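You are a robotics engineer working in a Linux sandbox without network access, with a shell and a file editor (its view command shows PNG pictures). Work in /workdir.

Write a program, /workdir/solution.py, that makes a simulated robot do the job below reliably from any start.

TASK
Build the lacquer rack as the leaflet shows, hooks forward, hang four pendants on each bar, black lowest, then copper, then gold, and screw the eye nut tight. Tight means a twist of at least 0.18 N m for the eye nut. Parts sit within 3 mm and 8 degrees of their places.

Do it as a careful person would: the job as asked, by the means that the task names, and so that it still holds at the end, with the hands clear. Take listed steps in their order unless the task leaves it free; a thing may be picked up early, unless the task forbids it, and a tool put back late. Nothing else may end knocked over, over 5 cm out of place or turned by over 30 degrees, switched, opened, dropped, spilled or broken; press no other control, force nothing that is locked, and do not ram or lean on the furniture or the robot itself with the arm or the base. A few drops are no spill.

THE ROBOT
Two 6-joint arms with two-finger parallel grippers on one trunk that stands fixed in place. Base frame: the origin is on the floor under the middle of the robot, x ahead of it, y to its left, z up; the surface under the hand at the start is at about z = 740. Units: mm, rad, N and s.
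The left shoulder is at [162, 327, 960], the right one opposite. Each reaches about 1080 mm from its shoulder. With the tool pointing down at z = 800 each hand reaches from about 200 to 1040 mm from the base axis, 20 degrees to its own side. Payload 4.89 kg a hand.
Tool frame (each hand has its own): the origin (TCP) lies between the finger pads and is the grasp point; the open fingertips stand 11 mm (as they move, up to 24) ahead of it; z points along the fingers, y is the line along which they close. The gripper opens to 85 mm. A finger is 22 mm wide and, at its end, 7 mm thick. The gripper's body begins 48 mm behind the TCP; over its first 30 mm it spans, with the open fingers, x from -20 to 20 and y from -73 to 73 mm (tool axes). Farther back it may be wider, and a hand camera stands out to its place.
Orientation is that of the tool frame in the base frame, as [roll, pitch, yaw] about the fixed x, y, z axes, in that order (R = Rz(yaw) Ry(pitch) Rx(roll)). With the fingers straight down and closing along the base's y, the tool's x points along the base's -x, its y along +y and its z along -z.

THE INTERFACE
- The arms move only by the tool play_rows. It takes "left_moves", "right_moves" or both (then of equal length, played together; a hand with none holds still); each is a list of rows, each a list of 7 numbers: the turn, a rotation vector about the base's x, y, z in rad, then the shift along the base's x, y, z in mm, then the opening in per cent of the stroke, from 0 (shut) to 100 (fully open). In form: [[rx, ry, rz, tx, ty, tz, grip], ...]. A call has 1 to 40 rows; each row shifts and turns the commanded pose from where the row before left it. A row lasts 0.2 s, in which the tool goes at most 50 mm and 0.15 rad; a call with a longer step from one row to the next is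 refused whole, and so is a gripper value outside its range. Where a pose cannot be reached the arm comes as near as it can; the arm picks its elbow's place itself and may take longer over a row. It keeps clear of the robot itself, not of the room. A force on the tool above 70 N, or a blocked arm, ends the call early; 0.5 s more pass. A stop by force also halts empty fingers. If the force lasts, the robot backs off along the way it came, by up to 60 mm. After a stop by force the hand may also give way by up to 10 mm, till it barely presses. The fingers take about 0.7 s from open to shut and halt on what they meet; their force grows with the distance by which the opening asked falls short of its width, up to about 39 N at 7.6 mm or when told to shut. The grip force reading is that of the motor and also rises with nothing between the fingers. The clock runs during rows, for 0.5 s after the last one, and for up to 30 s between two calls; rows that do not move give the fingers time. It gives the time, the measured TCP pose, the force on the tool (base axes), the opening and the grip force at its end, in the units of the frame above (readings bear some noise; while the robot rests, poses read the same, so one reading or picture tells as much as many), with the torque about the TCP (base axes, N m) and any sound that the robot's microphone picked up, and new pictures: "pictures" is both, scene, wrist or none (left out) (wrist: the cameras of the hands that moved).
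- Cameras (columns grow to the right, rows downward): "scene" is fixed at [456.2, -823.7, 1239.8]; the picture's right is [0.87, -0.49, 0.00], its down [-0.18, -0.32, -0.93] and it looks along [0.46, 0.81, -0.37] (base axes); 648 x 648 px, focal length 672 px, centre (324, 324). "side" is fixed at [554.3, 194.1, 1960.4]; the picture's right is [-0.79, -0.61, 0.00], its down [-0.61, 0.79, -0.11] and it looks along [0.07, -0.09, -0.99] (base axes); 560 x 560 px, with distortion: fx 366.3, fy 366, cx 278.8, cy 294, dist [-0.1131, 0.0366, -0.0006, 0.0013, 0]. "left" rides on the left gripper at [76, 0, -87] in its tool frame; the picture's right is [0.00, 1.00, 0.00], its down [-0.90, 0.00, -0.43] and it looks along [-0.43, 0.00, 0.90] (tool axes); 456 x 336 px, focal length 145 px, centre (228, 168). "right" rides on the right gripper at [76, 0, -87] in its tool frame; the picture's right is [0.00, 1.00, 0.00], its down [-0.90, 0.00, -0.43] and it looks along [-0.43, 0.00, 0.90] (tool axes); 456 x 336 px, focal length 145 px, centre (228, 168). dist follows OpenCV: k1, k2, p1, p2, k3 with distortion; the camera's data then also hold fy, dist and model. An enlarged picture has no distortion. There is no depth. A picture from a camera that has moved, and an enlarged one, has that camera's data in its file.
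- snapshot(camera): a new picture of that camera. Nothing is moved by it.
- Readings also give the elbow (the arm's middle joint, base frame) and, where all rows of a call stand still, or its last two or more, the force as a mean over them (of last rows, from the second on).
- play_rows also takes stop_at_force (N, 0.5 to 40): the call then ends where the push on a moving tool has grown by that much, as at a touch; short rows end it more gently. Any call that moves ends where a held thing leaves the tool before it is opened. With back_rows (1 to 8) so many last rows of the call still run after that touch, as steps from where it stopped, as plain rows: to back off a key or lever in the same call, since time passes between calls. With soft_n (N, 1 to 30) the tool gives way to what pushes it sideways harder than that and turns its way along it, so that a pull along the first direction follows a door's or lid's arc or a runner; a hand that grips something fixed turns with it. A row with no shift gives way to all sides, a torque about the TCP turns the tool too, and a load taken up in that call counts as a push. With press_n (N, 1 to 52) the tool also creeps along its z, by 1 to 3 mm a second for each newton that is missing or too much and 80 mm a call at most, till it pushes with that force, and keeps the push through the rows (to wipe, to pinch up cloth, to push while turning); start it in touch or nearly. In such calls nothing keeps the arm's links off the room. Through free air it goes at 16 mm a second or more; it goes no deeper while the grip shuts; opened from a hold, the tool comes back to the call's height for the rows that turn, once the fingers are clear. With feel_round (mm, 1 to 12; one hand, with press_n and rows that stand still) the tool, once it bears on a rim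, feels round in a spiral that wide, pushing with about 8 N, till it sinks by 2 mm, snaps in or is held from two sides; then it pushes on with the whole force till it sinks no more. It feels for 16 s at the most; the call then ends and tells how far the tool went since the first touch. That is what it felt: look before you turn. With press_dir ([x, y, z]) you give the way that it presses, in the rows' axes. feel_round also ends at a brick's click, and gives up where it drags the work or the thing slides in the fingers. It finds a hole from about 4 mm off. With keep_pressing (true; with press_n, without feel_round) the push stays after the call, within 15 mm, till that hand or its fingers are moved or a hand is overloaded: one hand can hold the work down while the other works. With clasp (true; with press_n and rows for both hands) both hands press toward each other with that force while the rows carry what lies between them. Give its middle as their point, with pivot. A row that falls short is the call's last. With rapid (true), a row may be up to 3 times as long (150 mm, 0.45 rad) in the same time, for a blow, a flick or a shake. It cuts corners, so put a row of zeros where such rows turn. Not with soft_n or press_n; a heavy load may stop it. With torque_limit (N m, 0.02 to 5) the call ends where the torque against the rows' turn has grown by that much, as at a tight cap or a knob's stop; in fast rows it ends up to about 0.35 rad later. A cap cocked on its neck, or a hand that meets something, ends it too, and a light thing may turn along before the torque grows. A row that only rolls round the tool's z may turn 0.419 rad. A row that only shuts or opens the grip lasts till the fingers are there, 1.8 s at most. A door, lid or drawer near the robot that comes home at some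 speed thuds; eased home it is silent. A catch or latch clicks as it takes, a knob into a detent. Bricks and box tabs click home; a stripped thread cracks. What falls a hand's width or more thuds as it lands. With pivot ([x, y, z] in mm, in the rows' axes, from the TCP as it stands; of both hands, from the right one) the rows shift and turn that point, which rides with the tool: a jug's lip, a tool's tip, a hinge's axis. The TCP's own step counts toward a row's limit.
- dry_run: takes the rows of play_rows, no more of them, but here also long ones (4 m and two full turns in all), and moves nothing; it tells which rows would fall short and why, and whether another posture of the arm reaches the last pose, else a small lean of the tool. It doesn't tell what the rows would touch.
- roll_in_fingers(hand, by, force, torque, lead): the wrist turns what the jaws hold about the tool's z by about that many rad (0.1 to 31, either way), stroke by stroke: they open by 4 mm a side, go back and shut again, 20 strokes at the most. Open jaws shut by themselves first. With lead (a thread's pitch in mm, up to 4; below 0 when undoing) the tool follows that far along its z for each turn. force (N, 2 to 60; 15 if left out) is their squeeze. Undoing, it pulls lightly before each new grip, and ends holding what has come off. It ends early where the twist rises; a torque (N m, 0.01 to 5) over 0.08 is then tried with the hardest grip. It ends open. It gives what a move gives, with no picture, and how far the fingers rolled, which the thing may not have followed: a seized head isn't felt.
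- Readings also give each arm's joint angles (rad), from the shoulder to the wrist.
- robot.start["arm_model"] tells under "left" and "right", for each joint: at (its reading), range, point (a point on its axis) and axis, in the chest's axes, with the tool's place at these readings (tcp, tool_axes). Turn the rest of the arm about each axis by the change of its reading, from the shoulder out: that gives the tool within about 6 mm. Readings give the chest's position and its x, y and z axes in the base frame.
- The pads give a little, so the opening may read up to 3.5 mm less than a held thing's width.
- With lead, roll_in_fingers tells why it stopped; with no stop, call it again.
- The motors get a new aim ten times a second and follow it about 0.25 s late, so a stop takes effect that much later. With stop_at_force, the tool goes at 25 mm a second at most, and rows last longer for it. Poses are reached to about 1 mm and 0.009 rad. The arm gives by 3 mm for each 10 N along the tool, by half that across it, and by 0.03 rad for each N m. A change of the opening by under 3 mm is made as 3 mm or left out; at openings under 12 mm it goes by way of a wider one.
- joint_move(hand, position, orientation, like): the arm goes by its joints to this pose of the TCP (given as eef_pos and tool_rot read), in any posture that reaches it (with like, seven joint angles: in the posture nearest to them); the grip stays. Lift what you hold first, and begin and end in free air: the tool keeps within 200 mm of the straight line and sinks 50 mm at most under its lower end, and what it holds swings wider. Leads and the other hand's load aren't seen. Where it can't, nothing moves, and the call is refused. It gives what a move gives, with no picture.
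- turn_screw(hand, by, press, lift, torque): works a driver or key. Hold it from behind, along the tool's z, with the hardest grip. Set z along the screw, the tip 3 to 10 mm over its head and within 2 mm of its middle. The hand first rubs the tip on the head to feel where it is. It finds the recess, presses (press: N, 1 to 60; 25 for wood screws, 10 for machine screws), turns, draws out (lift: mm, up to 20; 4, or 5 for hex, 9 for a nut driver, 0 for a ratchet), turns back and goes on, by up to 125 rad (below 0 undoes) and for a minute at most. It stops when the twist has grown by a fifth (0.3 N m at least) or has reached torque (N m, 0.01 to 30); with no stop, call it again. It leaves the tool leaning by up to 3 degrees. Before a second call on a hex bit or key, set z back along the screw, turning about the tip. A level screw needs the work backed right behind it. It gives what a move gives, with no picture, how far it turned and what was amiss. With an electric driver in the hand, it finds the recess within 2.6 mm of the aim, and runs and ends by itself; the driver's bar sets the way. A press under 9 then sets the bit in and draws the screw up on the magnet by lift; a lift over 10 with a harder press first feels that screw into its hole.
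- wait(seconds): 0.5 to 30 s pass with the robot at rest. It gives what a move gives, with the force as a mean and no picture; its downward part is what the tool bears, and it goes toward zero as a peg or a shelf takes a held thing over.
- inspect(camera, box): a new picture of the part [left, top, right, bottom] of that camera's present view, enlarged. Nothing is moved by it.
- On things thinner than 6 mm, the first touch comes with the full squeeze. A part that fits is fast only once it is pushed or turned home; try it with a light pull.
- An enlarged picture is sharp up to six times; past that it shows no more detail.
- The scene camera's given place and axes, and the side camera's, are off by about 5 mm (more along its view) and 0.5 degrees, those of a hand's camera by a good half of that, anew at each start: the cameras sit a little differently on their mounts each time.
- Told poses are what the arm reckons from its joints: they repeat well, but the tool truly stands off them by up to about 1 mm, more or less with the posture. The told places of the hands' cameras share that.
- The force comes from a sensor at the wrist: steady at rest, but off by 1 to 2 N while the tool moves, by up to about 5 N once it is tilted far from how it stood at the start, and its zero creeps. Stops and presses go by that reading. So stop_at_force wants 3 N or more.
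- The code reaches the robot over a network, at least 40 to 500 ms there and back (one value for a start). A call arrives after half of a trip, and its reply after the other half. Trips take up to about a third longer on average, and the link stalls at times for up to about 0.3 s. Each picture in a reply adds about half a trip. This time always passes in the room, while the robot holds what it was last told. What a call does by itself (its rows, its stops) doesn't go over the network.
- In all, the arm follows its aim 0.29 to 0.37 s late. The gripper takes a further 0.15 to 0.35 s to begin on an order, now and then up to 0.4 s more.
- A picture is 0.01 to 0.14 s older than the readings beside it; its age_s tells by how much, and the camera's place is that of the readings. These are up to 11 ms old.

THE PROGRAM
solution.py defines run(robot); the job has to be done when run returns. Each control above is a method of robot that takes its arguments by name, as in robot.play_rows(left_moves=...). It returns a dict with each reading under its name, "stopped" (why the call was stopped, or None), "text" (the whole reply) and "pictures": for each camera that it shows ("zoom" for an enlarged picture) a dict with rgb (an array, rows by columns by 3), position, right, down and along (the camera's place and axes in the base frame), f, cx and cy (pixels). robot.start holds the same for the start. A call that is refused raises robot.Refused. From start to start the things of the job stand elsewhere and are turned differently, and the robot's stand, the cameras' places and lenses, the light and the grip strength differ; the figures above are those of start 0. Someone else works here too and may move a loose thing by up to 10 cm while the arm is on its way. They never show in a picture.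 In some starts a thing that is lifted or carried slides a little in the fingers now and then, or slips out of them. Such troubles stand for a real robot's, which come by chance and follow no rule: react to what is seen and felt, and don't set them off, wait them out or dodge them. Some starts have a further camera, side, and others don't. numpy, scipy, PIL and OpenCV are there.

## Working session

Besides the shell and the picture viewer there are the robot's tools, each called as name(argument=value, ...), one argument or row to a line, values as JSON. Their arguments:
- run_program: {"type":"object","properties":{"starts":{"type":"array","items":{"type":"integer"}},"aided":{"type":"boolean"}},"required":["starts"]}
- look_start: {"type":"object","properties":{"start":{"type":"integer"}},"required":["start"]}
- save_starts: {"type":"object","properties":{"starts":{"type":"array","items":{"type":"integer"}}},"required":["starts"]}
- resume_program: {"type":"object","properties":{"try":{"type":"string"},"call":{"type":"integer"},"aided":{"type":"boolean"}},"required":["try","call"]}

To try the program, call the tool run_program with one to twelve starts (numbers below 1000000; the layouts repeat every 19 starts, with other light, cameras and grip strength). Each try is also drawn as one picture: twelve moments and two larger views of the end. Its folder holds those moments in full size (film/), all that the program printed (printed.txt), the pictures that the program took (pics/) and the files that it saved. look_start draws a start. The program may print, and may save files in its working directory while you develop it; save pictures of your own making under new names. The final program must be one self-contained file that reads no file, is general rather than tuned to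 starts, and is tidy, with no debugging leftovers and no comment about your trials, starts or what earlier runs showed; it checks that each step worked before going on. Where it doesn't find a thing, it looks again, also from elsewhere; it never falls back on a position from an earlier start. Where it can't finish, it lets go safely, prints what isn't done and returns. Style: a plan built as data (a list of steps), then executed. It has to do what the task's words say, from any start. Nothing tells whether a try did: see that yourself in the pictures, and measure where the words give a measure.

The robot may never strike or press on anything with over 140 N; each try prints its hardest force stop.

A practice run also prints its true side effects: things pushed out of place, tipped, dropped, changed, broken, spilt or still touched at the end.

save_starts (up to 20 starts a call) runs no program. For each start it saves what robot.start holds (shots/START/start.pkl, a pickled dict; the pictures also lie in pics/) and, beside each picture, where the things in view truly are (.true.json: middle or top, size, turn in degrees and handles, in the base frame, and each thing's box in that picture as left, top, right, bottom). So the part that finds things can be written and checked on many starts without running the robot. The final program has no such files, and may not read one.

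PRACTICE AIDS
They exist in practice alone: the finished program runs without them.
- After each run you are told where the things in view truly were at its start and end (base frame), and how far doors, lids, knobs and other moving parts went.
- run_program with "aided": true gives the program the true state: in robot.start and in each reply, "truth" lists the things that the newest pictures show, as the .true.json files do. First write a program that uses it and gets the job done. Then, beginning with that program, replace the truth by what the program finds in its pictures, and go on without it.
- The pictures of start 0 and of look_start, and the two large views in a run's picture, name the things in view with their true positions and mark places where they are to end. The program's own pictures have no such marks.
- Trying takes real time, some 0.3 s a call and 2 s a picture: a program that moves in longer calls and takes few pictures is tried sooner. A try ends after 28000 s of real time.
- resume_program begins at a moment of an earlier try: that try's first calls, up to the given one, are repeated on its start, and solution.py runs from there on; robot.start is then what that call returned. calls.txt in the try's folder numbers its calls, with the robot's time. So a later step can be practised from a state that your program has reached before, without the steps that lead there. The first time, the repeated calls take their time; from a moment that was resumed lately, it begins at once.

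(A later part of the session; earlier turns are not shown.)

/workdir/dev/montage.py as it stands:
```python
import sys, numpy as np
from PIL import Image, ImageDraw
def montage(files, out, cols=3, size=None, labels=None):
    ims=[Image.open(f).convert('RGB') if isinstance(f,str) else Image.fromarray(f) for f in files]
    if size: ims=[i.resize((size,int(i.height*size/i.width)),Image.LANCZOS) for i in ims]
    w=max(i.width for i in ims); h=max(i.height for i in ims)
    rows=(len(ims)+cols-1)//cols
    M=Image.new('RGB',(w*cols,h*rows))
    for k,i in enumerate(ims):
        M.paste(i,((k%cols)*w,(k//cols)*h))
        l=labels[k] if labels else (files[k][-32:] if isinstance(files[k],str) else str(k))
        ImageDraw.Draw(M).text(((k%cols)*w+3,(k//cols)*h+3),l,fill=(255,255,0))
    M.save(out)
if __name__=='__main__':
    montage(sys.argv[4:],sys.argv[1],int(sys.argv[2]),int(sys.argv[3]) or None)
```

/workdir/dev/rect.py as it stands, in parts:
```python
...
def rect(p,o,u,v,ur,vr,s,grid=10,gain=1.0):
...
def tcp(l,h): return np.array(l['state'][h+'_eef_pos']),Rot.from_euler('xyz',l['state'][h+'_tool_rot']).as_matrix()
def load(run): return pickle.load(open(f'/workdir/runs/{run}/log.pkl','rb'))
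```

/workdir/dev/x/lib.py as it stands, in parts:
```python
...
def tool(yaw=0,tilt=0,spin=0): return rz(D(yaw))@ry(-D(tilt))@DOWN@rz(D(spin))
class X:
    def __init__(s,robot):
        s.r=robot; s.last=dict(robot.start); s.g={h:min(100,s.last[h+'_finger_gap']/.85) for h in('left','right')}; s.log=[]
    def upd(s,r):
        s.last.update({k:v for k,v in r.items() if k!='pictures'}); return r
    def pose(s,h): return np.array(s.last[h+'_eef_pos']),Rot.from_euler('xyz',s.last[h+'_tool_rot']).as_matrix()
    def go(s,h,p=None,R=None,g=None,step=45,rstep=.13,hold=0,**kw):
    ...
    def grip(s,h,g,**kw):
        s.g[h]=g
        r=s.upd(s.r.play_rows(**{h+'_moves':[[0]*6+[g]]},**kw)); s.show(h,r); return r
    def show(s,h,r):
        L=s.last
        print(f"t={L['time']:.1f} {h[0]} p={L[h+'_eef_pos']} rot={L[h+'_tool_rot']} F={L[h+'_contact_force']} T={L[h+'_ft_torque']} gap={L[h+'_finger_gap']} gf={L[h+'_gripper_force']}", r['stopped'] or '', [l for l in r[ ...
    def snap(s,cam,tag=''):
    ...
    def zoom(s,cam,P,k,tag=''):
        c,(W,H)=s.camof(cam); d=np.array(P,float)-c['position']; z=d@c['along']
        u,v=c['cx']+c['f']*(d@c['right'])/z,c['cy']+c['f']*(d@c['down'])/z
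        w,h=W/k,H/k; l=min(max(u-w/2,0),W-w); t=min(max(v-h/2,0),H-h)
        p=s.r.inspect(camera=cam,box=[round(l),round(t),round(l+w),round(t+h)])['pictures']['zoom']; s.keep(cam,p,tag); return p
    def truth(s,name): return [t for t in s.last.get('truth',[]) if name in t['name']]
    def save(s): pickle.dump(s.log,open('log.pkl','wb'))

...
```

View /workdir/dev/v/m1.png

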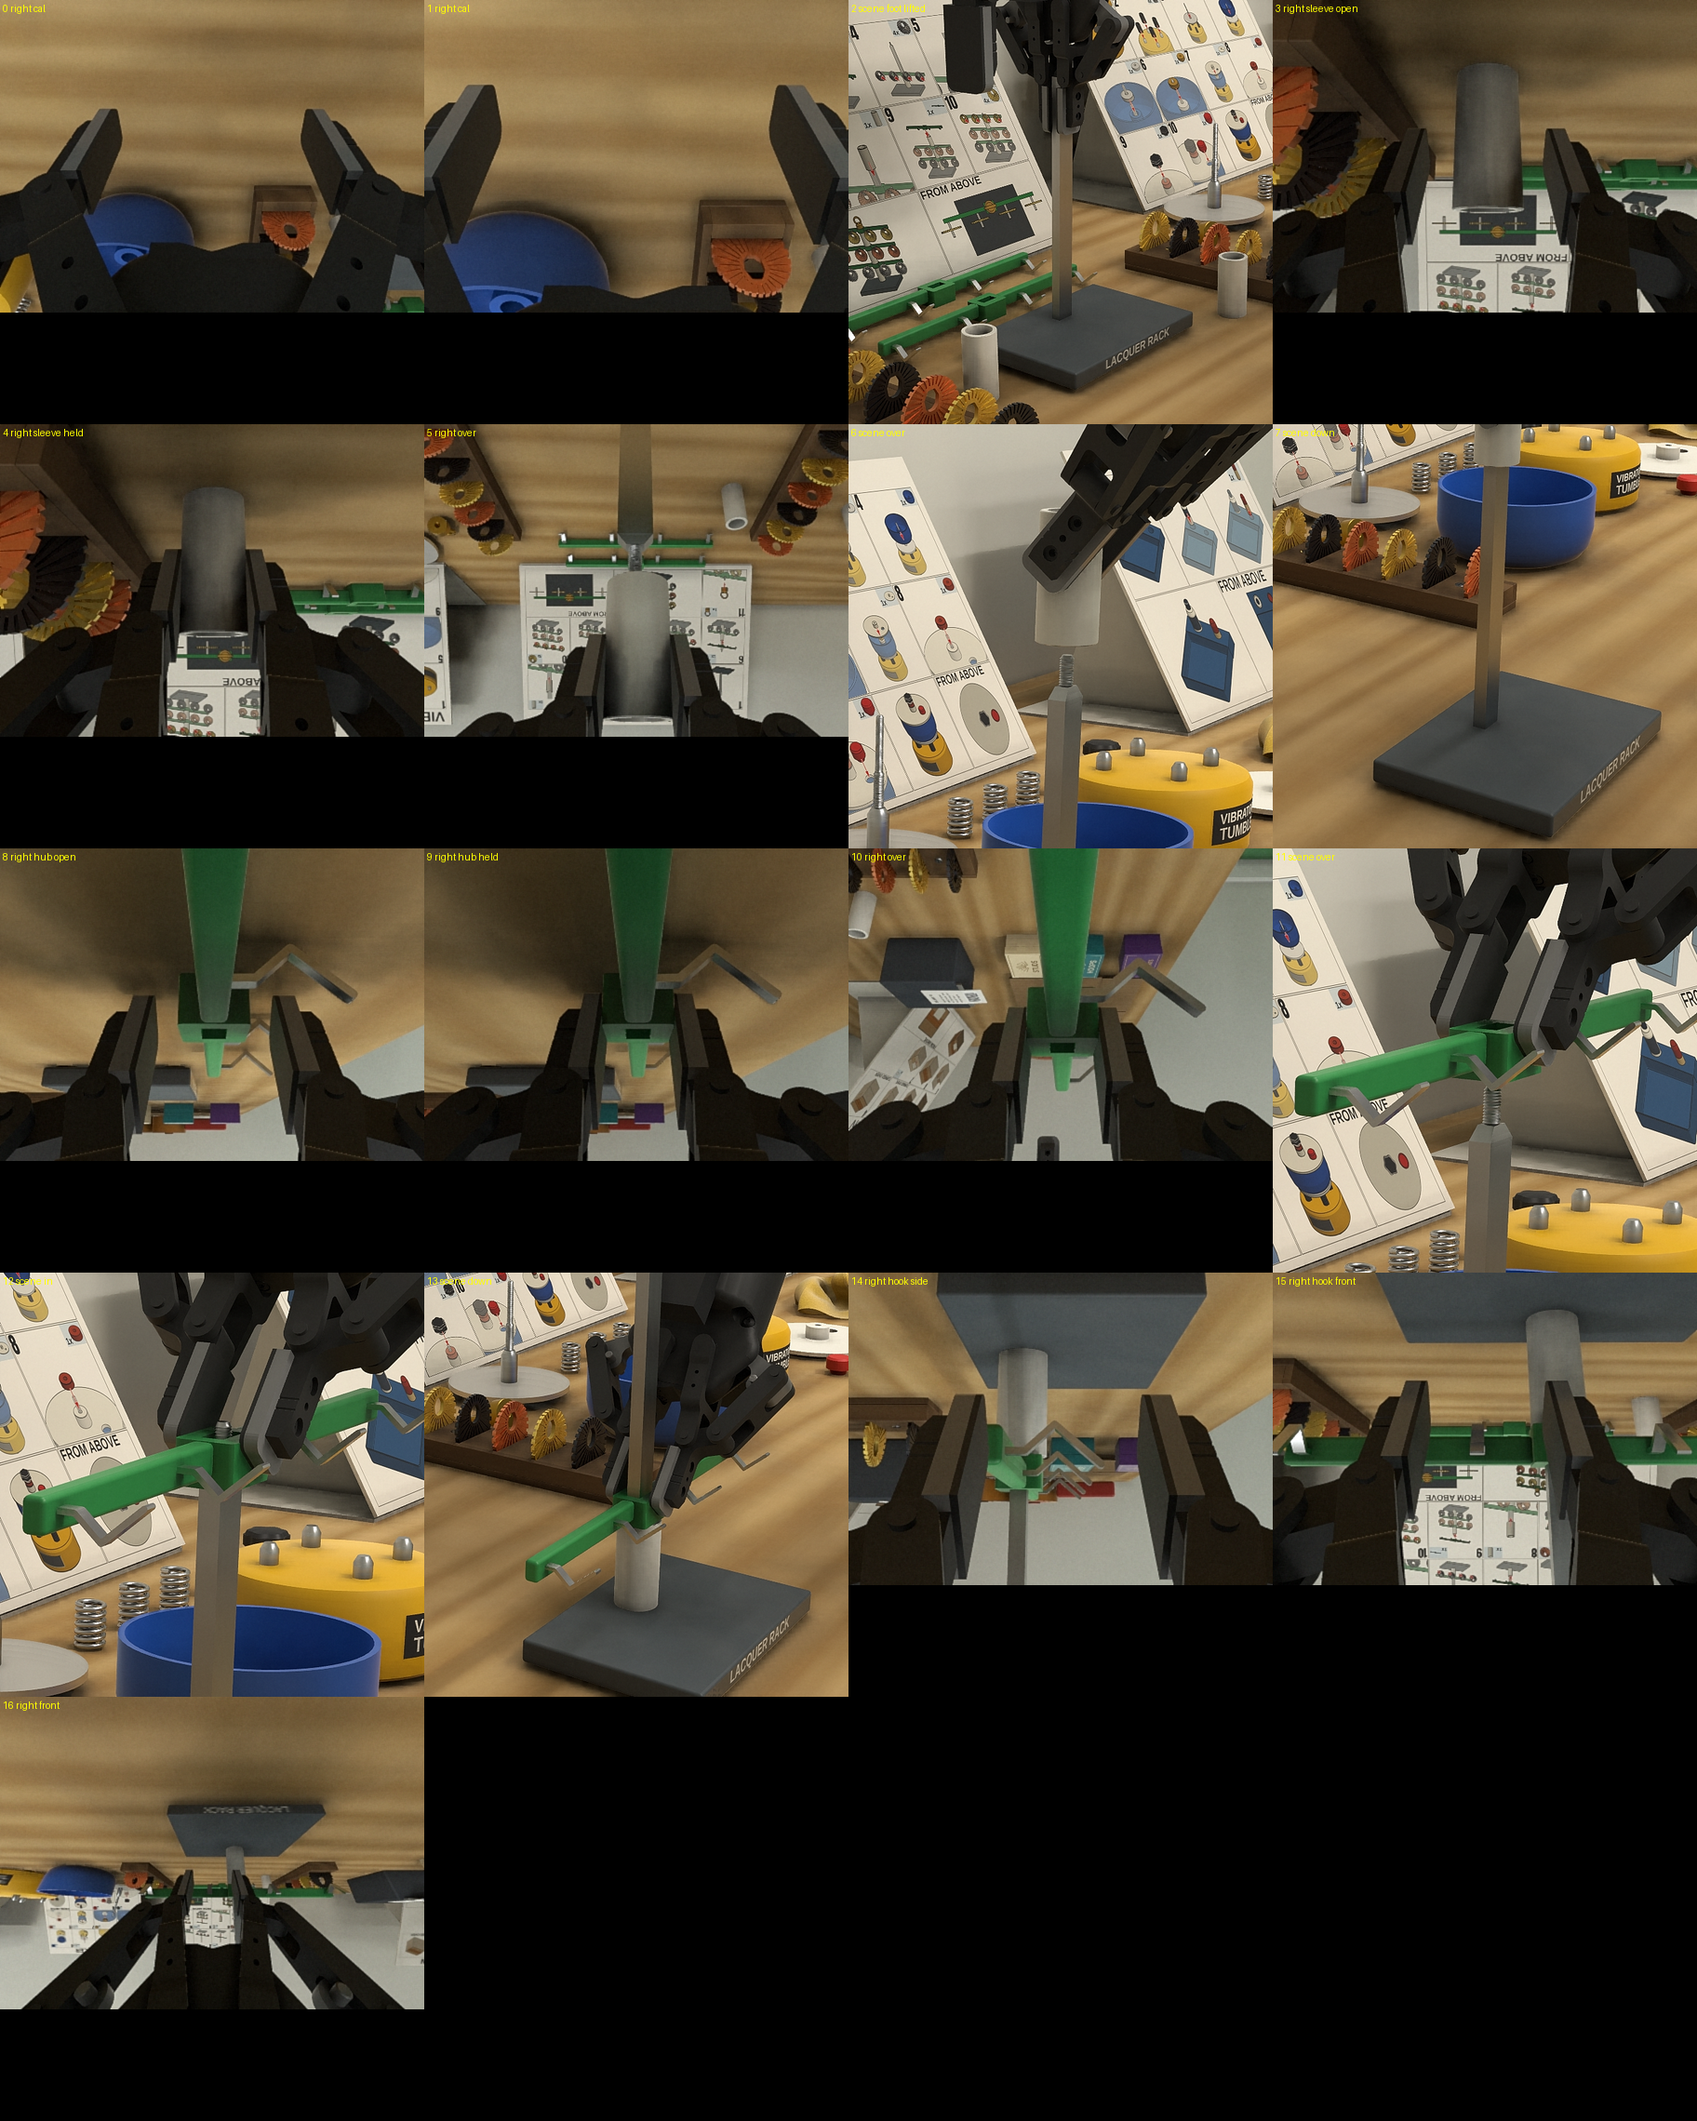

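```bash
cd /workdir
mkdir -p dev/src; cat > dev/vc.py <<'E'
import numpy as np,cv2,pickle,sys
from scipy.spatial.transform import Rotation as Rot
sys.path.insert(0,'/workdir/dev')
from montage import montage
def tip(g): return 10.7+np.sqrt(57.1**2-(g/2-4.9)**2)-43
class Cam:
    def __init__(s,p,pos=None,ax=None):
        s.rgb=p['rgb']; s.f=p['f']; s.c=np.array([p['cx'],p['cy']])-.5
        s.pos=np.array(p['position'],float) if pos is None else pos
        s.ax=np.array([p['right'],p['down'],p['along']]) if ax is None else ax
    def proj(s,P):
        c=(np.asarray(P,float)-s.pos)@s.ax.T; return c[...,:2]/c[...,2:]*s.f+s.c
    def ray(s,uv):
        uv=np.asarray(uv,float); d=np.concatenate([(uv-s.c)/s.f,np.ones(uv.shape[:-1]+(1,))],-1); return d@s.ax
def samp(img,uv): return cv2.remap(img,uv[...,0].astype('f4'),uv[...,1].astype('f4'),cv2.INTER_LINEAR,borderMode=cv2.BORDER_REPLICATE)
C0=np.array([76,0,-87.]); 
def intool(p,st,h):
    P=np.array(st[h+'_eef_pos']); R=Rot.from_euler('xyz',st[h+'_tool_rot']).as_matrix()
    return R.T@(p['position']-P), np.array([p['right'],p['down'],p['along']])@R
E
python3 - <<'E'
import sys; sys.path.insert(0,'dev')
from vc import *
A=[];B=[]
for s in range(19):
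    st=pickle.load(open(f'shots/{s}/start.pkl','rb'))
    for h in('left','right'):
        a,b=intool(st['pictures'][h],st,h);A.append(a);B.append(b)
print(np.mean(A,0),np.std(A,0));print(np.mean(B,0).round(4),np.std(B,0).round(4))
from rect import load
L=load('005_start5')
for l in L[:6]:
    if l['cam']=='right': print(*[x.round(4) for x in intool(l,l['state'],'right')][:1],intool(l,l['state'],'right')[1][2].round(4))
l=L[0]; c=Cam(l,np.mean(A,0),np.mean(B,0)); k=4
im=cv2.resize((255*(l['rgb']/255.)**(1/1.8)).astype('u1'),None,fx=k,fy=k,interpolation=cv2.INTER_CUBIC)
g=85.0
for sg in(1,-1):
    for y in(g/2,g/2+7):
        q=c.proj([[11,sg*y,tip(g)],[-11,sg*y,tip(g)],[-11,sg*y,tip(g)-37.5],[11,sg*y,tip(g)-37.5]])
        cv2.polylines(im,[((q+.5)*k).astype('i4')],True,(255,0,0),1)
cv2.imwrite('dev/v/m1.png',im[400:,:,::-1])
E
```

```text
[ 76.31368386   0.09139421 -87.12344873] [0.38670885 0.27434278 0.20136143]
[[-1.000e-04  1.000e+00  6.000e-04]
 [-9.028e-01  2.000e-04 -4.300e-01]
 [-4.300e-01 -6.000e-04  9.028e-01]] [[0.0013 0.     0.0009]
 [0.0005 0.0013 0.001 ]
 [0.001  0.0009 0.0005]]
[ 76.3996   0.6971 -87.4996] [-0.4293 -0.0019  0.9031]
[ 76.2996   0.6971 -87.4996] [-0.4294 -0.0019  0.9031]
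[ 76.0356   0.6285 -87.1106] [-0.4297 -0.0013  0.903 ]
[ 76.0356   0.6285 -87.1106] [-0.4297 -0.0012  0.9029]
[ 75.9696   0.3491 -87.1862] [-4.295e-01  1.000e-04  9.030e-01]
```

View /workdir/dev/v/m1.png

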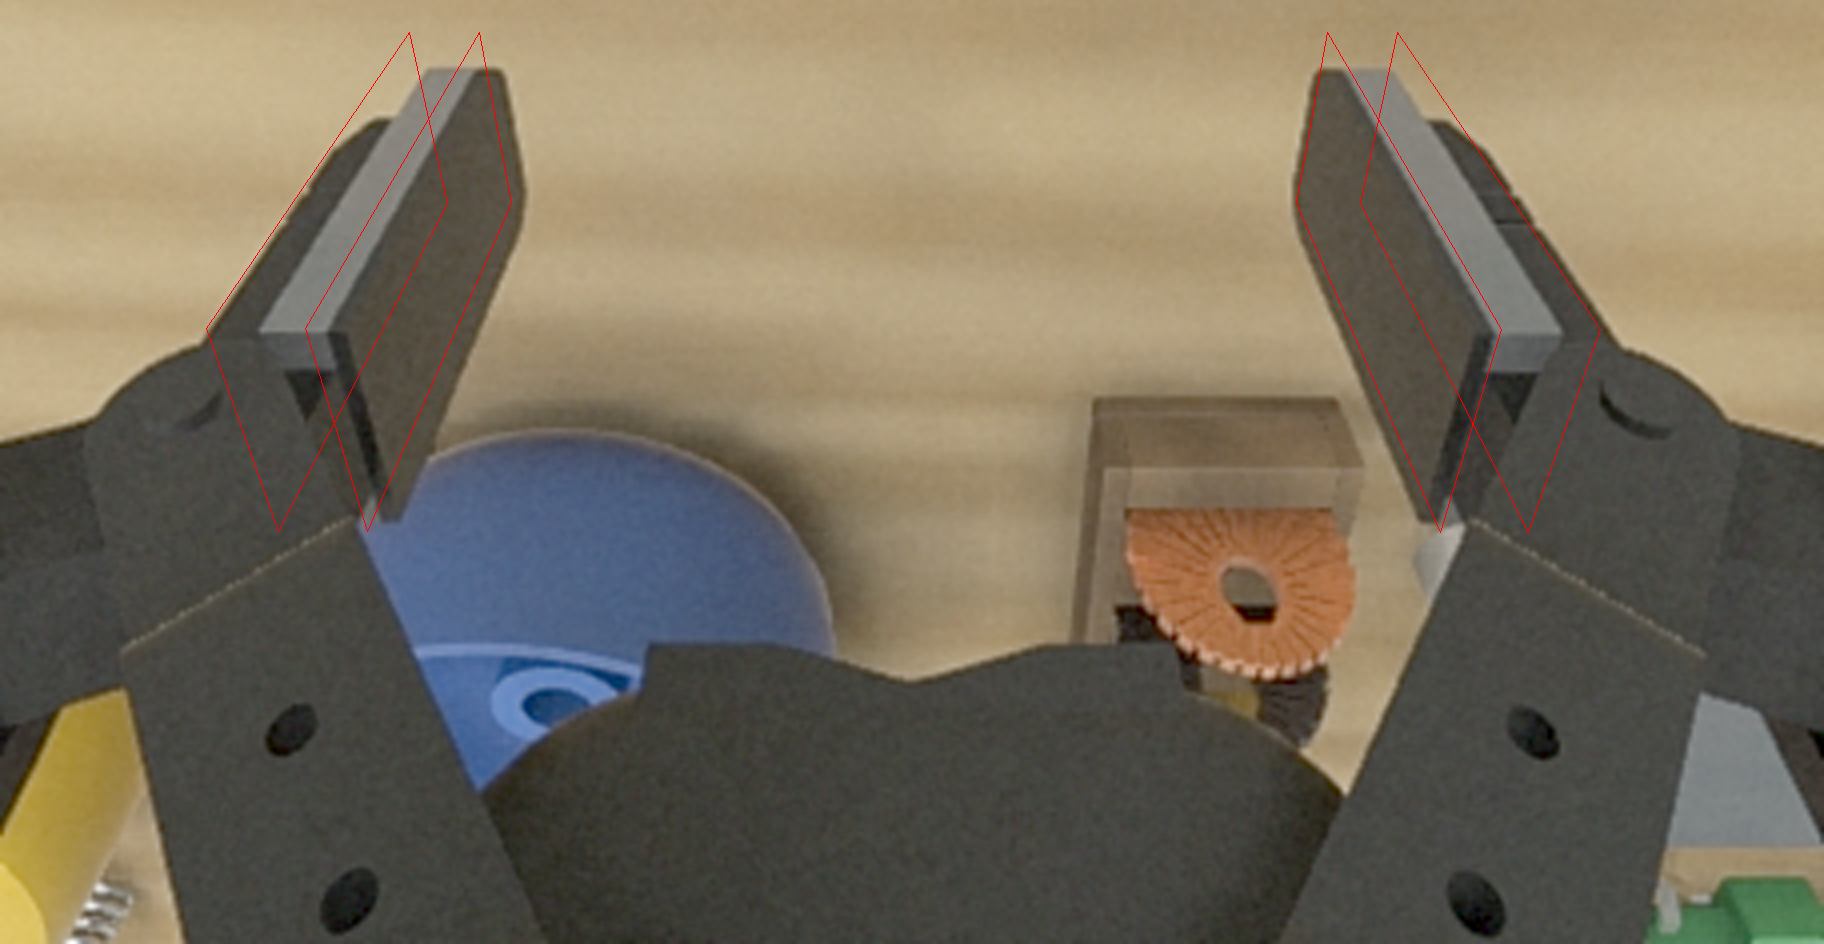

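save_starts(
  starts=[19,20,21,22,23,24,25,26,27,28,29,30,31,32,33,34,35,36,37,38],
)

```text
shots/19: start.pkl, pics/000_scene.true.json, pics/000_right.true.json, pics/000_left.true.json, pics/000_side.true.json
shots/20: start.pkl, pics/000_scene.true.json, pics/000_right.true.json, pics/000_left.true.json, pics/000_side.true.json
shots/21: start.pkl, pics/000_scene.true.json, pics/000_right.true.json, pics/000_left.true.json, pics/000_side.true.json
shots/22: start.pkl, pics/000_scene.true.json, pics/000_right.true.json, pics/000_left.true.json, pics/000_side.true.json
shots/23: start.pkl, pics/000_scene.true.json, pics/000_right.true.json, pics/000_left.true.json, pics/000_side.true.json
shots/24: start.pkl, pics/000_scene.true.json, pics/000_right.true.json, pics/000_left.true.json, pics/000_side.true.json
shots/25: start.pkl, pics/000_scene.true.json, pics/000_right.true.json, pics/000_left.true.json, pics/000_side.true.json
shots/26: start.pkl, pics/000_scene.true.json, pics/000_right.true.json, pics/000_left.true.json, pics/000_side.true.json
shots/27: start.pkl, pics/000_scene.true.json, pics/000_right.true.json, pics/000_left.true.json, pics/000_side.true.json
shots/28: start.pkl, pics/000_scene.true.json, pics/000_right.true.json, pics/000_left.true.json, pics/000_side.true.json
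shots/29: start.pkl, pics/000_scene.true.json, pics/000_right.true.json, pics/000_left.true.json, pics/000_side.true.json
shots/30: start.pkl, pics/000_scene.true.json, pics/000_right.true.json, pics/000_left.true.json, pics/000_side.true.json
shots/31: start.pkl, pics/000_scene.true.json, pics/000_right.true.json, pics/000_left.true.json, pics/000_side.true.json
shots/32: start.pkl, pics/000_scene.true.json, pics/000_right.true.json, pics/000_left.true.json, pics/000_side.true.json
shots/33: start.pkl, pics/000_scene.true.json, pics/000_right.true.json, pics/000_left.true.json, pics/000_side.true.json
shots/34: start.pkl, pics/000_scene.true.json, pics/000_right.true.json, pics/000_left.true.json, pics/000_side.true.json
shots/35: start.pkl, pics/000_scene.true.json, pics/000_right.true.json, pics/000_left.true.json, pics/000_side.true.json
shots/36: start.pkl, pics/000_scene.true.json, pics/000_right.true.json, pics/000_left.true.json, pics/000_side.true.json
shots/37: start.pkl, pics/000_scene.true.json, pics/000_right.true.json, pics/000_left.true.json, pics/000_side.true.json
shots/38: start.pkl, pics/000_scene.true.json, pics/000_right.true.json, pics/000_left.true.json, pics/000_side.true.json
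```

save_starts(
  starts=[39,40,41,42,43,44,45,46,47,48,49,50,51,52,53,54,55,56],
)

```text
shots/39: start.pkl, pics/000_scene.true.json, pics/000_right.true.json, pics/000_left.true.json, pics/000_side.true.json
shots/40: start.pkl, pics/000_scene.true.json, pics/000_right.true.json, pics/000_left.true.json, pics/000_side.true.json
shots/41: start.pkl, pics/000_scene.true.json, pics/000_right.true.json, pics/000_left.true.json, pics/000_side.true.json
shots/42: start.pkl, pics/000_scene.true.json, pics/000_right.true.json, pics/000_left.true.json, pics/000_side.true.json
shots/43: start.pkl, pics/000_scene.true.json, pics/000_right.true.json, pics/000_left.true.json, pics/000_side.true.json
shots/44: start.pkl, pics/000_scene.true.json, pics/000_right.true.json, pics/000_left.true.json, pics/000_side.true.json
shots/45: start.pkl, pics/000_scene.true.json, pics/000_right.true.json, pics/000_left.true.json, pics/000_side.true.json
shots/46: start.pkl, pics/000_scene.true.json, pics/000_right.true.json, pics/000_left.true.json, pics/000_side.true.json
shots/47: start.pkl, pics/000_scene.true.json, pics/000_right.true.json, pics/000_left.true.json, pics/000_side.true.json
shots/48: start.pkl, pics/000_scene.true.json, pics/000_right.true.json, pics/000_left.true.json, pics/000_side.true.json
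shots/49: start.pkl, pics/000_scene.true.json, pics/000_right.true.json, pics/000_left.true.json, pics/000_side.true.json
shots/50: start.pkl, pics/000_scene.true.json, pics/000_right.true.json, pics/000_left.true.json, pics/000_side.true.json
shots/51: start.pkl, pics/000_scene.true.json, pics/000_right.true.json, pics/000_left.true.json, pics/000_side.true.json
shots/52: start.pkl, pics/000_scene.true.json, pics/000_right.true.json, pics/000_left.true.json, pics/000_side.true.json
shots/53: start.pkl, pics/000_scene.true.json, pics/000_right.true.json, pics/000_left.true.json, pics/000_side.true.json
shots/54: start.pkl, pics/000_scene.true.json, pics/000_right.true.json, pics/000_left.true.json, pics/000_side.true.json
shots/55: start.pkl, pics/000_scene.true.json, pics/000_right.true.json, pics/000_left.true.json, pics/000_side.true.json
shots/56: start.pkl, pics/000_scene.true.json, pics/000_right.true.json, pics/000_left.true.json, pics/000_side.true.json
```

```bash
cd /workdir; cat > dev/calfit.py <<'E'
import sys; sys.path.insert(0,'/workdir/dev')
from vc import *
from rect import load
POS=np.array([76.3,0,-87.1]); AX=np.array([[0,1,0],[-.9028,0,-.43],[-.43,0,.9028]]); AX/=np.linalg.norm(AX,axis=1)[:,None]
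L=load('005_start5'); ref=Cam(L[0],POS,AX)
def hit(uv,axis,val):
    d=ref.ray((np.array(uv,float)+[0,400])/4-.5); return POS+d*(val-POS[axis])/d[axis]
segs=[((1326,70),(1382,70),2,9.5),((1314,85),(1297,165),1,42.),((1305,240),(1410,495),1,42.),((1395,80),(1416,114),0,11),((1500,180),(1598,325),0,7),((1450,555),(1300,905),0,19.5),((1050,645),(1160,645),2,-48),((1025,649),(935,677),2,-48),((1205,700),(1265,733),0,14),((1280,743),(1330,785),0,14)]
S=np.array([[hit(a,ax,v),hit(b,ax,v)] for a,b,ax,v in segs])
def pts(S,step=1.5):
    P=[];T=[];I=[];W=[]
    for m in(1,-1):
        for i,(a,b) in enumerate(S*[1,m,1]):
            n=max(3,int(np.linalg.norm(b-a)/step)); w=(np.arange(n)+.5)/n
            P.append(a+w[:,None]*(b-a)); T.append(np.tile((b-a)*m*SG[i],(n,1))); I+= [i]*n; W.append(np.c_[w,np.full(n,m)])
    return np.vstack(P),np.vstack(T),np.array(I),np.vstack(W)
SG=np.array([1,-1,-1,1,1,-1,1,-1,1,1])
def cam(p,q): return Cam(p,POS+q[:3],AX@Rot.from_rotvec(q[3:]).as_matrix().T)
def measure(c,img,P,T,reach):
    uv=c.proj(P); t=c.proj(P+.01*T/np.linalg.norm(T,axis=1)[:,None])-uv; t/=np.linalg.norm(t,axis=1)[:,None]; n=np.c_[t[:,1],-t[:,0]]
    s=np.arange(-reach-1,reach+1.01,.25); pr=samp(img,uv[:,None]+s[None,:,None]*n[:,None])
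    g=(pr[:,8:]-pr[:,:-8]); s=s[4:-4]; rel=g/(pr[:,8:]+pr[:,:-8]+20)
    k=np.argmax(rel,1); r=np.arange(len(k))
    win=np.abs(s[None]-s[k][:,None])<=1.01; gg=np.maximum(g-.5*np.max(g*win,1)[:,None],0)*win
    off=(gg*s).sum(1)/(gg.sum(1)+1e-9); w=np.clip((rel[r,k]-.08)/.15,0,1)
    return uv+off[:,None]*n,n,w
SIG=np.array([2.5]*3+[.005]*3)
def fit(p,S,q=None):
    img=cv2.GaussianBlur(p['rgb'].astype('f4').mean(2),(0,0),.6); P,T,I,W=pts(S); q=np.zeros(6) if q is None else q; k=p['f']/145.2
    for reach in(9*k,6*k,4*k,2.5*k,2,1.5,1.5):
        e,n,w=measure(cam(p,q),img,P,T,reach)
        for it in range(4):
            f=lambda q:((cam(p,q).proj(P)-e)*n).sum(1)
            r=f(q); J=np.stack([(f(q+d)-r)/1e-3 for d in np.diag(SIG*1e-3)],1)
            ww=w/(1+(r/(reach*.25))**2)**2/(.25*reach)**2
            q=q-SIG*np.linalg.solve(J.T@(J*ww[:,None])+np.eye(6),J.T@(ww*r)+q/SIG)
    return q,f(q),w,I,W,n,P
if __name__=='__main__':
    ps=[pickle.load(open(f'/workdir/shots/{s}/start.pkl','rb'))['pictures'][h] for s in range(57) for h in('left','right')]
    Q=[None]*len(ps)
    for rnd in range(5):
        out=[fit(p,S,q) for p,q in zip(ps,Q)]; Q=[o[0] for o in out]
        m=np.median(Q,0)*.5+np.mean(Q,0)*.5; print('mean',m.round(4),'std',np.std(Q,0).round(4),'rms',np.mean([np.sqrt(np.average(np.minimum(o[1]**2,1),weights=o[2])) for o in out]).round(3))
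        # move model so that mean offset is zero, then refit its vertices
        Rm=Rot.from_rotvec(m[3:]*[0,1,0]).as_matrix(); mm=m[:3]*[1,0,1]
        S=(S-POS-mm)@Rm+POS; Q=[q-m*[1,0,1,0,1,0] for q in Q]
        out=[fit(p,S,q) for p,q in zip(ps,Q)]; Q=[o[0] for o in out]
        c=cam(ps[0],np.zeros(6))
        for i in range(len(S)):
            A=[];b=[]
            for q,r,w,I,W,n,P in out:
                k=(I==i)&(w>.5)&(np.abs(r)<1); A.append(np.c_[1-W[k,0],W[k,0]]); b.append(r[k])
            d=np.linalg.lstsq(np.vstack(A),np.concatenate(b),rcond=None)[0]
            n=out[0][5][(out[0][3]==i)&(out[0][4][:,1]==1)][0]
            for j in(0,1):
                z=(S[i,j]-POS)@AX[2]; S[i,j]-=d[j]*z/145.2*(n@AX[:2])
    print(np.array([s[::g] for s,g in zip(S,SG)]).round(2).tolist())
    pickle.dump(S,open('/workdir/dev/S.pkl','wb'))
    print(fit(L[0],S)[0].round(4),fit(L[1],S)[0].round(4),Q[11].round(4))
    L4=load('004_start4'); print([fit(L4[i],S)[0].round(4) for i in(1,2,13,14)],Q[8].round(4))
E
python3 dev/calfit.py; python3 - <<'E'
import pickle,json
for s in (0,19,38,1,20,39,2,21):
    st=pickle.load(open(f'shots/{s}/start.pkl','rb')); t=json.load(open(f'shots/{s}/pics/000_scene.true.json'))['things']
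    print(s,list(st['pictures']),st['left_eef_pos'],st['pictures']['scene']['position'],t[0]['centre'],t[1]['centre'])
E
```

```text
mean [-2.8534e+00 -4.3400e-02  1.9637e+00 -2.0000e-04 -1.2000e-03 -3.0000e-04] std [1.7688 1.2223 2.0893 0.0032 0.0033 0.0033] rms 0.489
mean [-2.564e-01 -1.430e-02  1.926e-01  1.000e-04 -9.000e-04  1.000e-04] std [1.7593 1.25   2.153  0.0029 0.003  0.003 ] rms 0.337
mean [ 0.0108 -0.0278  0.0247  0.0001 -0.0007  0.0001] std [1.7654 1.2453 2.1601 0.003  0.003  0.0031] rms 0.306
mean [ 0.0111 -0.0351  0.0238  0.0001 -0.0004  0.    ] std [1.7653 1.2523 2.1597 0.0031 0.003  0.0031] rms 0.303
mean [ 0.0111 -0.0367  0.0159  0.     -0.0003  0.    ] std [1.7648 1.252  2.1596 0.003  0.003  0.0031] rms 0.303
[[[10.78, 42.48, 7.53], [11.11, 48.11, 7.69]], [[-2.66, 41.8, 9.17], [8.2, 41.54, 8.61]], [[-9.18, 41.91, -24.55], [-8.36, 41.51, 3.74]], [[14.42, 46.24, 0.77], [14.51, 46.35, -4.3]], [[10.49, 52.86, -8.43], [10.55, 52.92, -24.62]], [[22.69, 15.5, -65.41], [22.67, 27.7, -51.16]], [[13.4, 8.01, -50.01], [13.38, 14.05, -50.02]], [[10.56, 1.71, -49.97], [13.03, 6.66, -50.01]], [[17.16, 14.94, -54.91], [17.23, 17.55, -56.36]], [[17.18, 18.12, -56.82], [17.11, 19.89, -58.61]]]
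[ 3.7344e+00 -1.9570e-01 -2.4766e+00  3.9000e-03  6.0000e-04  1.0000e-04] [ 4.2278e+00 -6.8490e-01 -2.5067e+00  8.0000e-04 -2.5000e-03 -4.1000e-03] [ 3.7469e+00 -2.7680e-01 -2.5141e+00  2.1000e-03  2.2000e-03  7.0000e-04]
[array([-1.4980e-01,  1.5136e+00, -2.4317e+00, -1.8000e-03, -3.5000e-03,
        3.1000e-03]), array([ 6.010e-02,  1.583e+00, -2.222e+00, -1.800e-03, -8.000e-03,
        4.700e-03]), array([ 0.1053,  1.4173, -2.3309, -0.0039, -0.0062,  0.0033]), array([ 0.0034,  1.4945, -2.373 , -0.0034, -0.0055,  0.0041])] [ 1.8550e-01  1.3284e+00 -2.4167e+00 -3.6000e-03 -5.7000e-03  2.1000e-03]
0 ['scene', 'right', 'left', 'side'] [402.1, 596.6, 1025.0] [ 456.2 -823.7 1239.8] [852.0, -2.0, 859.0] [750.0, 42.0, 767.0]
19 ['scene', 'right', 'left', 'side'] [664.0, 244.5, 1079.5] [  -2.8  891.3 1286.8] [852.0, -2.0, 859.0] [750.0, 42.0, 767.0]
38 ['scene', 'right', 'left', 'side'] [658.8, 246.3, 1016.4] [ 469.6 -836.  1105.1] [852.0, -2.0, 859.0] [750.0, 42.0, 767.0]
1 ['scene', 'right', 'left', 'side'] [553.7, 85.6, 1080.4] [ 303.6 -857.1 1071.9] [802.0, -78.0, 859.0] [664.0, 66.0, 767.0]
20 ['scene', 'right', 'left', 'side'] [555.2, 76.1, 1063.7] [ 247.1 -778.5 1195.2] [802.0, -78.0, 859.0] [664.0, 66.0, 767.0]
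39 ['scene', 'right', 'left', 'side'] [551.3, 99.5, 1068.0] [  295.8 -1203.9  1309.4] [802.0, -78.0, 859.0] [664.0, 66.0, 767.0]
2 ['scene', 'right', 'left', 'side'] [557.2, 61.1, 1035.5] [  64.5 -718.7 1195.7] [683.0, -139.0, 859.0] [896.0, 228.0, 767.0]
21 ['scene', 'right', 'left', 'side'] [643.1, 71.4, 1007.8] [ 133.7 -729.1 1195.7] [683.0, -138.0, 859.0] [896.0, 228.0, 767.0]
```

```bash
cd /workdir
cat >> dev/rect.py <<'E'
def fix(l,q):
    import calfit as cf
    p,R=tcp(l,l['cam']); c=cf.cam(l,q); ax=c.ax@R.T
    return dict(l,position=p+R@c.pos,right=ax[0],down=ax[1],along=ax[2])
def qof(start,h):
    import calfit as cf
    return cf.fit(pickle.load(open(f'/workdir/shots/{start}/start.pkl','rb'))['pictures'][h],pickle.load(open('/workdir/dev/S.pkl','rb')))[0]
E
python3 - <<'E'
import sys; sys.path.insert(0,'dev')
from rect import *
L=load('005_start5'); q=qof(5,'right'); o=[]
o.append(rect(fix(L[8],q),[449.5,-231-33,740],[-1,0,0],[0,0,1],(-15,40),(-5,25),11,5,1.6))
o.append(rect(fix(L[14],q),[545.8,29.3-109,810],[-1,0,0],[0,0,1],(-15,40),(-5,25),11,5,1.6))
o.append(rect(fix(L[15],q),[545.8-34,29.3,810],[0,1,0],[0,0,1],(-62,-7),(-5,25),11,5,1.6))
L=load('004_start4'); q=qof(4,'left'); qr=qof(4,'right')
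a=np.radians(-137); u=np.array([np.cos(a),np.sin(a),0]); v=np.array([-np.sin(a),np.cos(a),0])
o.append(rect(fix(L[14],q),np.array([587,8,753])+11.5*v,u,v,(-135,15),(-45,45),4,10))
o.append(rect(fix(L[19],q),[703.5,235,740],[0,1,0],[0,0,1],(-35,35),(10,60),8.6,5,1.6))
o.append(rect(fix(L[17],q),[705,235,760],[0,1,0],[1,0,0],(-45,45),(-35,35),6.2,5,1.6))
o.append(rect(fix(L[25],qr),[972,-243,753],[0,1,0],[1,0,0],(-35,45),(-30,30),7.3,5,1.3))
o.append(L[26]['rgb'][150:420,180:480].repeat(2,0).repeat(2,1)[:440])
a=np.radians(-95); u=np.array([np.cos(a),np.sin(a),0]); v=np.array([-np.sin(a),np.cos(a),0])
o.append(rect(fix(L[22],q),np.array([784,26,0])+25*v,u,[0,0,1],(-25,25),(950,985),12,5,1.2))
montage(o,'dev/v/m1.png',3)
print(fix(L[25],qr)['position'])
E
```

```text
[ 799.43324431 -241.12275044  935.48822371]
```

View /workdir/dev/v/m1.png

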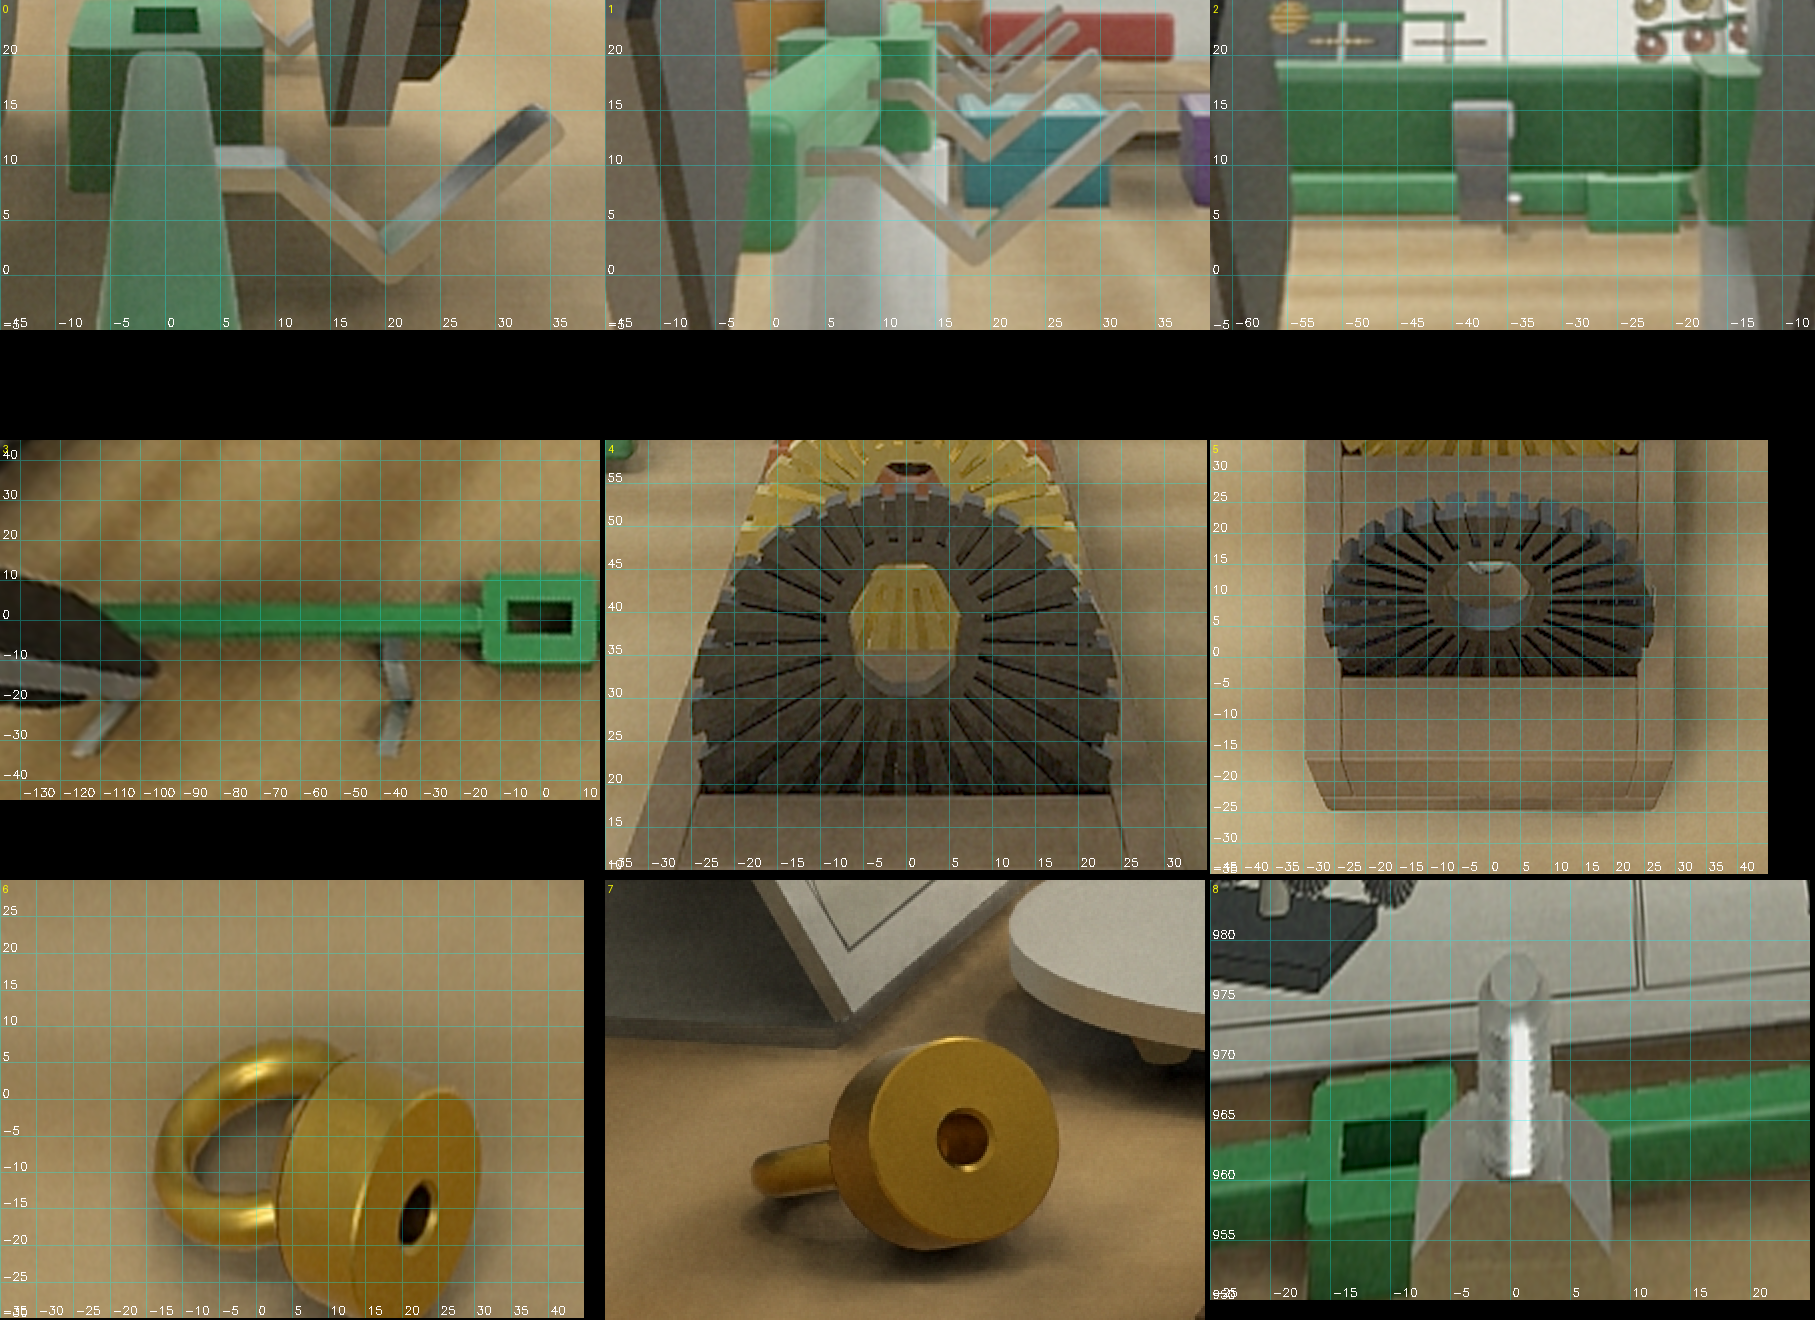

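```bash
cd /workdir
sed -i 's/r\[.stopped.\] or .., \[l for l/(r["stopped"] or "")[:28], [l[:150] for l/; s/if not l.startswith((.left_.,.right_.,.chest.,.time.,/if l and not l.startswith(("stopped in","left_","right_","chest","time",/' dev/x/lib.py
python3 - <<'E'
s=open('/workdir/dev/x/lib.py').read()
s=s.replace("""print(f"t={L['time']:.1f} {h[0]} p={L[h+'_eef_pos']} rot={L[h+'_tool_rot']} F={L[h+'_contact_force']} T={L[h+'_ft_torque']} gap={L[h+'_finger_gap']} gf={L[h+'_gripper_force']}",""","""if r['stopped'] or s.loud: print(f"t={L['time']:.0f} {h[0]} p={L[h+'_eef_pos']} F={L[h+'_contact_force']} T={L[h+'_ft_torque']} gap={L[h+'_finger_gap']}".replace(', ',','),""")
s=s.replace("s.log=[]","s.log=[]; s.loud=False")
s=s.replace("    def by(","""    def path(s,h,pts,g=None,step=8,hold=0,**kw):
        p0=s.pose(h)[0]; rows=[]
        for p in pts:
            n=int(max(1,np.ceil(np.linalg.norm(p-p0)/step))); rows+=[[0,0,0,*map(float,(p-p0)/n),s.g[h]]]*n; p0=p
        r=s.upd(s.r.play_rows(**{h+'_moves':rows+[[0]*6+[s.g[h]]]*hold},**kw)); s.show(h,r); return r
    def tell(s,h,tag=''):
        L=s.last; print(tag,f"t={L['time']:.0f} p={L[h+'_eef_pos']} F={L[h+'_contact_force']} T={L[h+'_ft_torque']} gap={L[h+'_finger_gap']}".replace(', ',','))
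    def by(""")
open('/workdir/dev/x/lib.py','w').write(s)
E
cat > dev/x/e3.py <<'E'
def run(robot):
    x=X(robot); x.r.start['pictures']={'scene':robot.snapshot(camera='scene')['pictures']['scene']}
    post=np.array([545.8,29.3,810])
    try:
        R=tool(0,15); G=np.array([-6,0,16.6])
        for h,src,hy,fr in (('right',[691,-175,770],-38,20.5),('left',[655,235,770],38,22),('right',[799,-175,770],-114,20.5),('left',[763,235,770],114,23)):
            p=np.array(src)-R@G; home=np.array([490,np.sign(hy)*230,880.])
            x.go(h,home,R,g=70); x.go(h,p+[0,0,80]); x.go(h,p+[0,0,12],R); x.go(h,p,R,hold=1); x.tell(h,'at')
            x.grip(h,0); x.tell(h,'gripped'); x.by(h,[0,0,70],step=25); x.go(h,home,R,hold=1); x.zoom(h,home+R@G,3,'held')
            H=lambda f,z: post+[-f,hy,z-8]-R@G
            x.go(h,H(75,15)); x.go(h,H(44,14.5),R,hold=1); x.zoom(h,x.pose(h)[0]+R@G,3,'before')
            x.path(h,[H(33,13),H(fr+.5,4),H(fr,-2.5)],step=5,hold=2); x.tell(h,'on'); x.zoom('scene',post+[-20,hy,-5],6,'on')
            x.grip(h,68); x.tell(h,'open'); x.by(h,[-50,0,20],step=15,hold=2); x.zoom(h,post+[-20,hy,-5],3,'hung')
            x.go(h,home+[0,np.sign(hy)*100,50],pictures='scene')
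            print([(t['name'][:5],t['centre'],t['yaw'],t['tilt'],t['size']) for t in x.truth('') if t['centre'][0]<600 and t['name'][0] in 'bh'])
        x.zoom('scene',post,3,'all')
        h='right'; x.go(h,[830,-260,880],tool(0,0),g=100,hold=1); x.zoom(h,[825,-258,750],4,'nut')
        x.go(h,[780,-260,840],tool(0,15),hold=1); x.zoom(h,[825,-258,750],4,'nut')
    finally: x.save()
E
cat dev/x/lib.py dev/x/e3.py > solution.py
```

```text
(no output)
```

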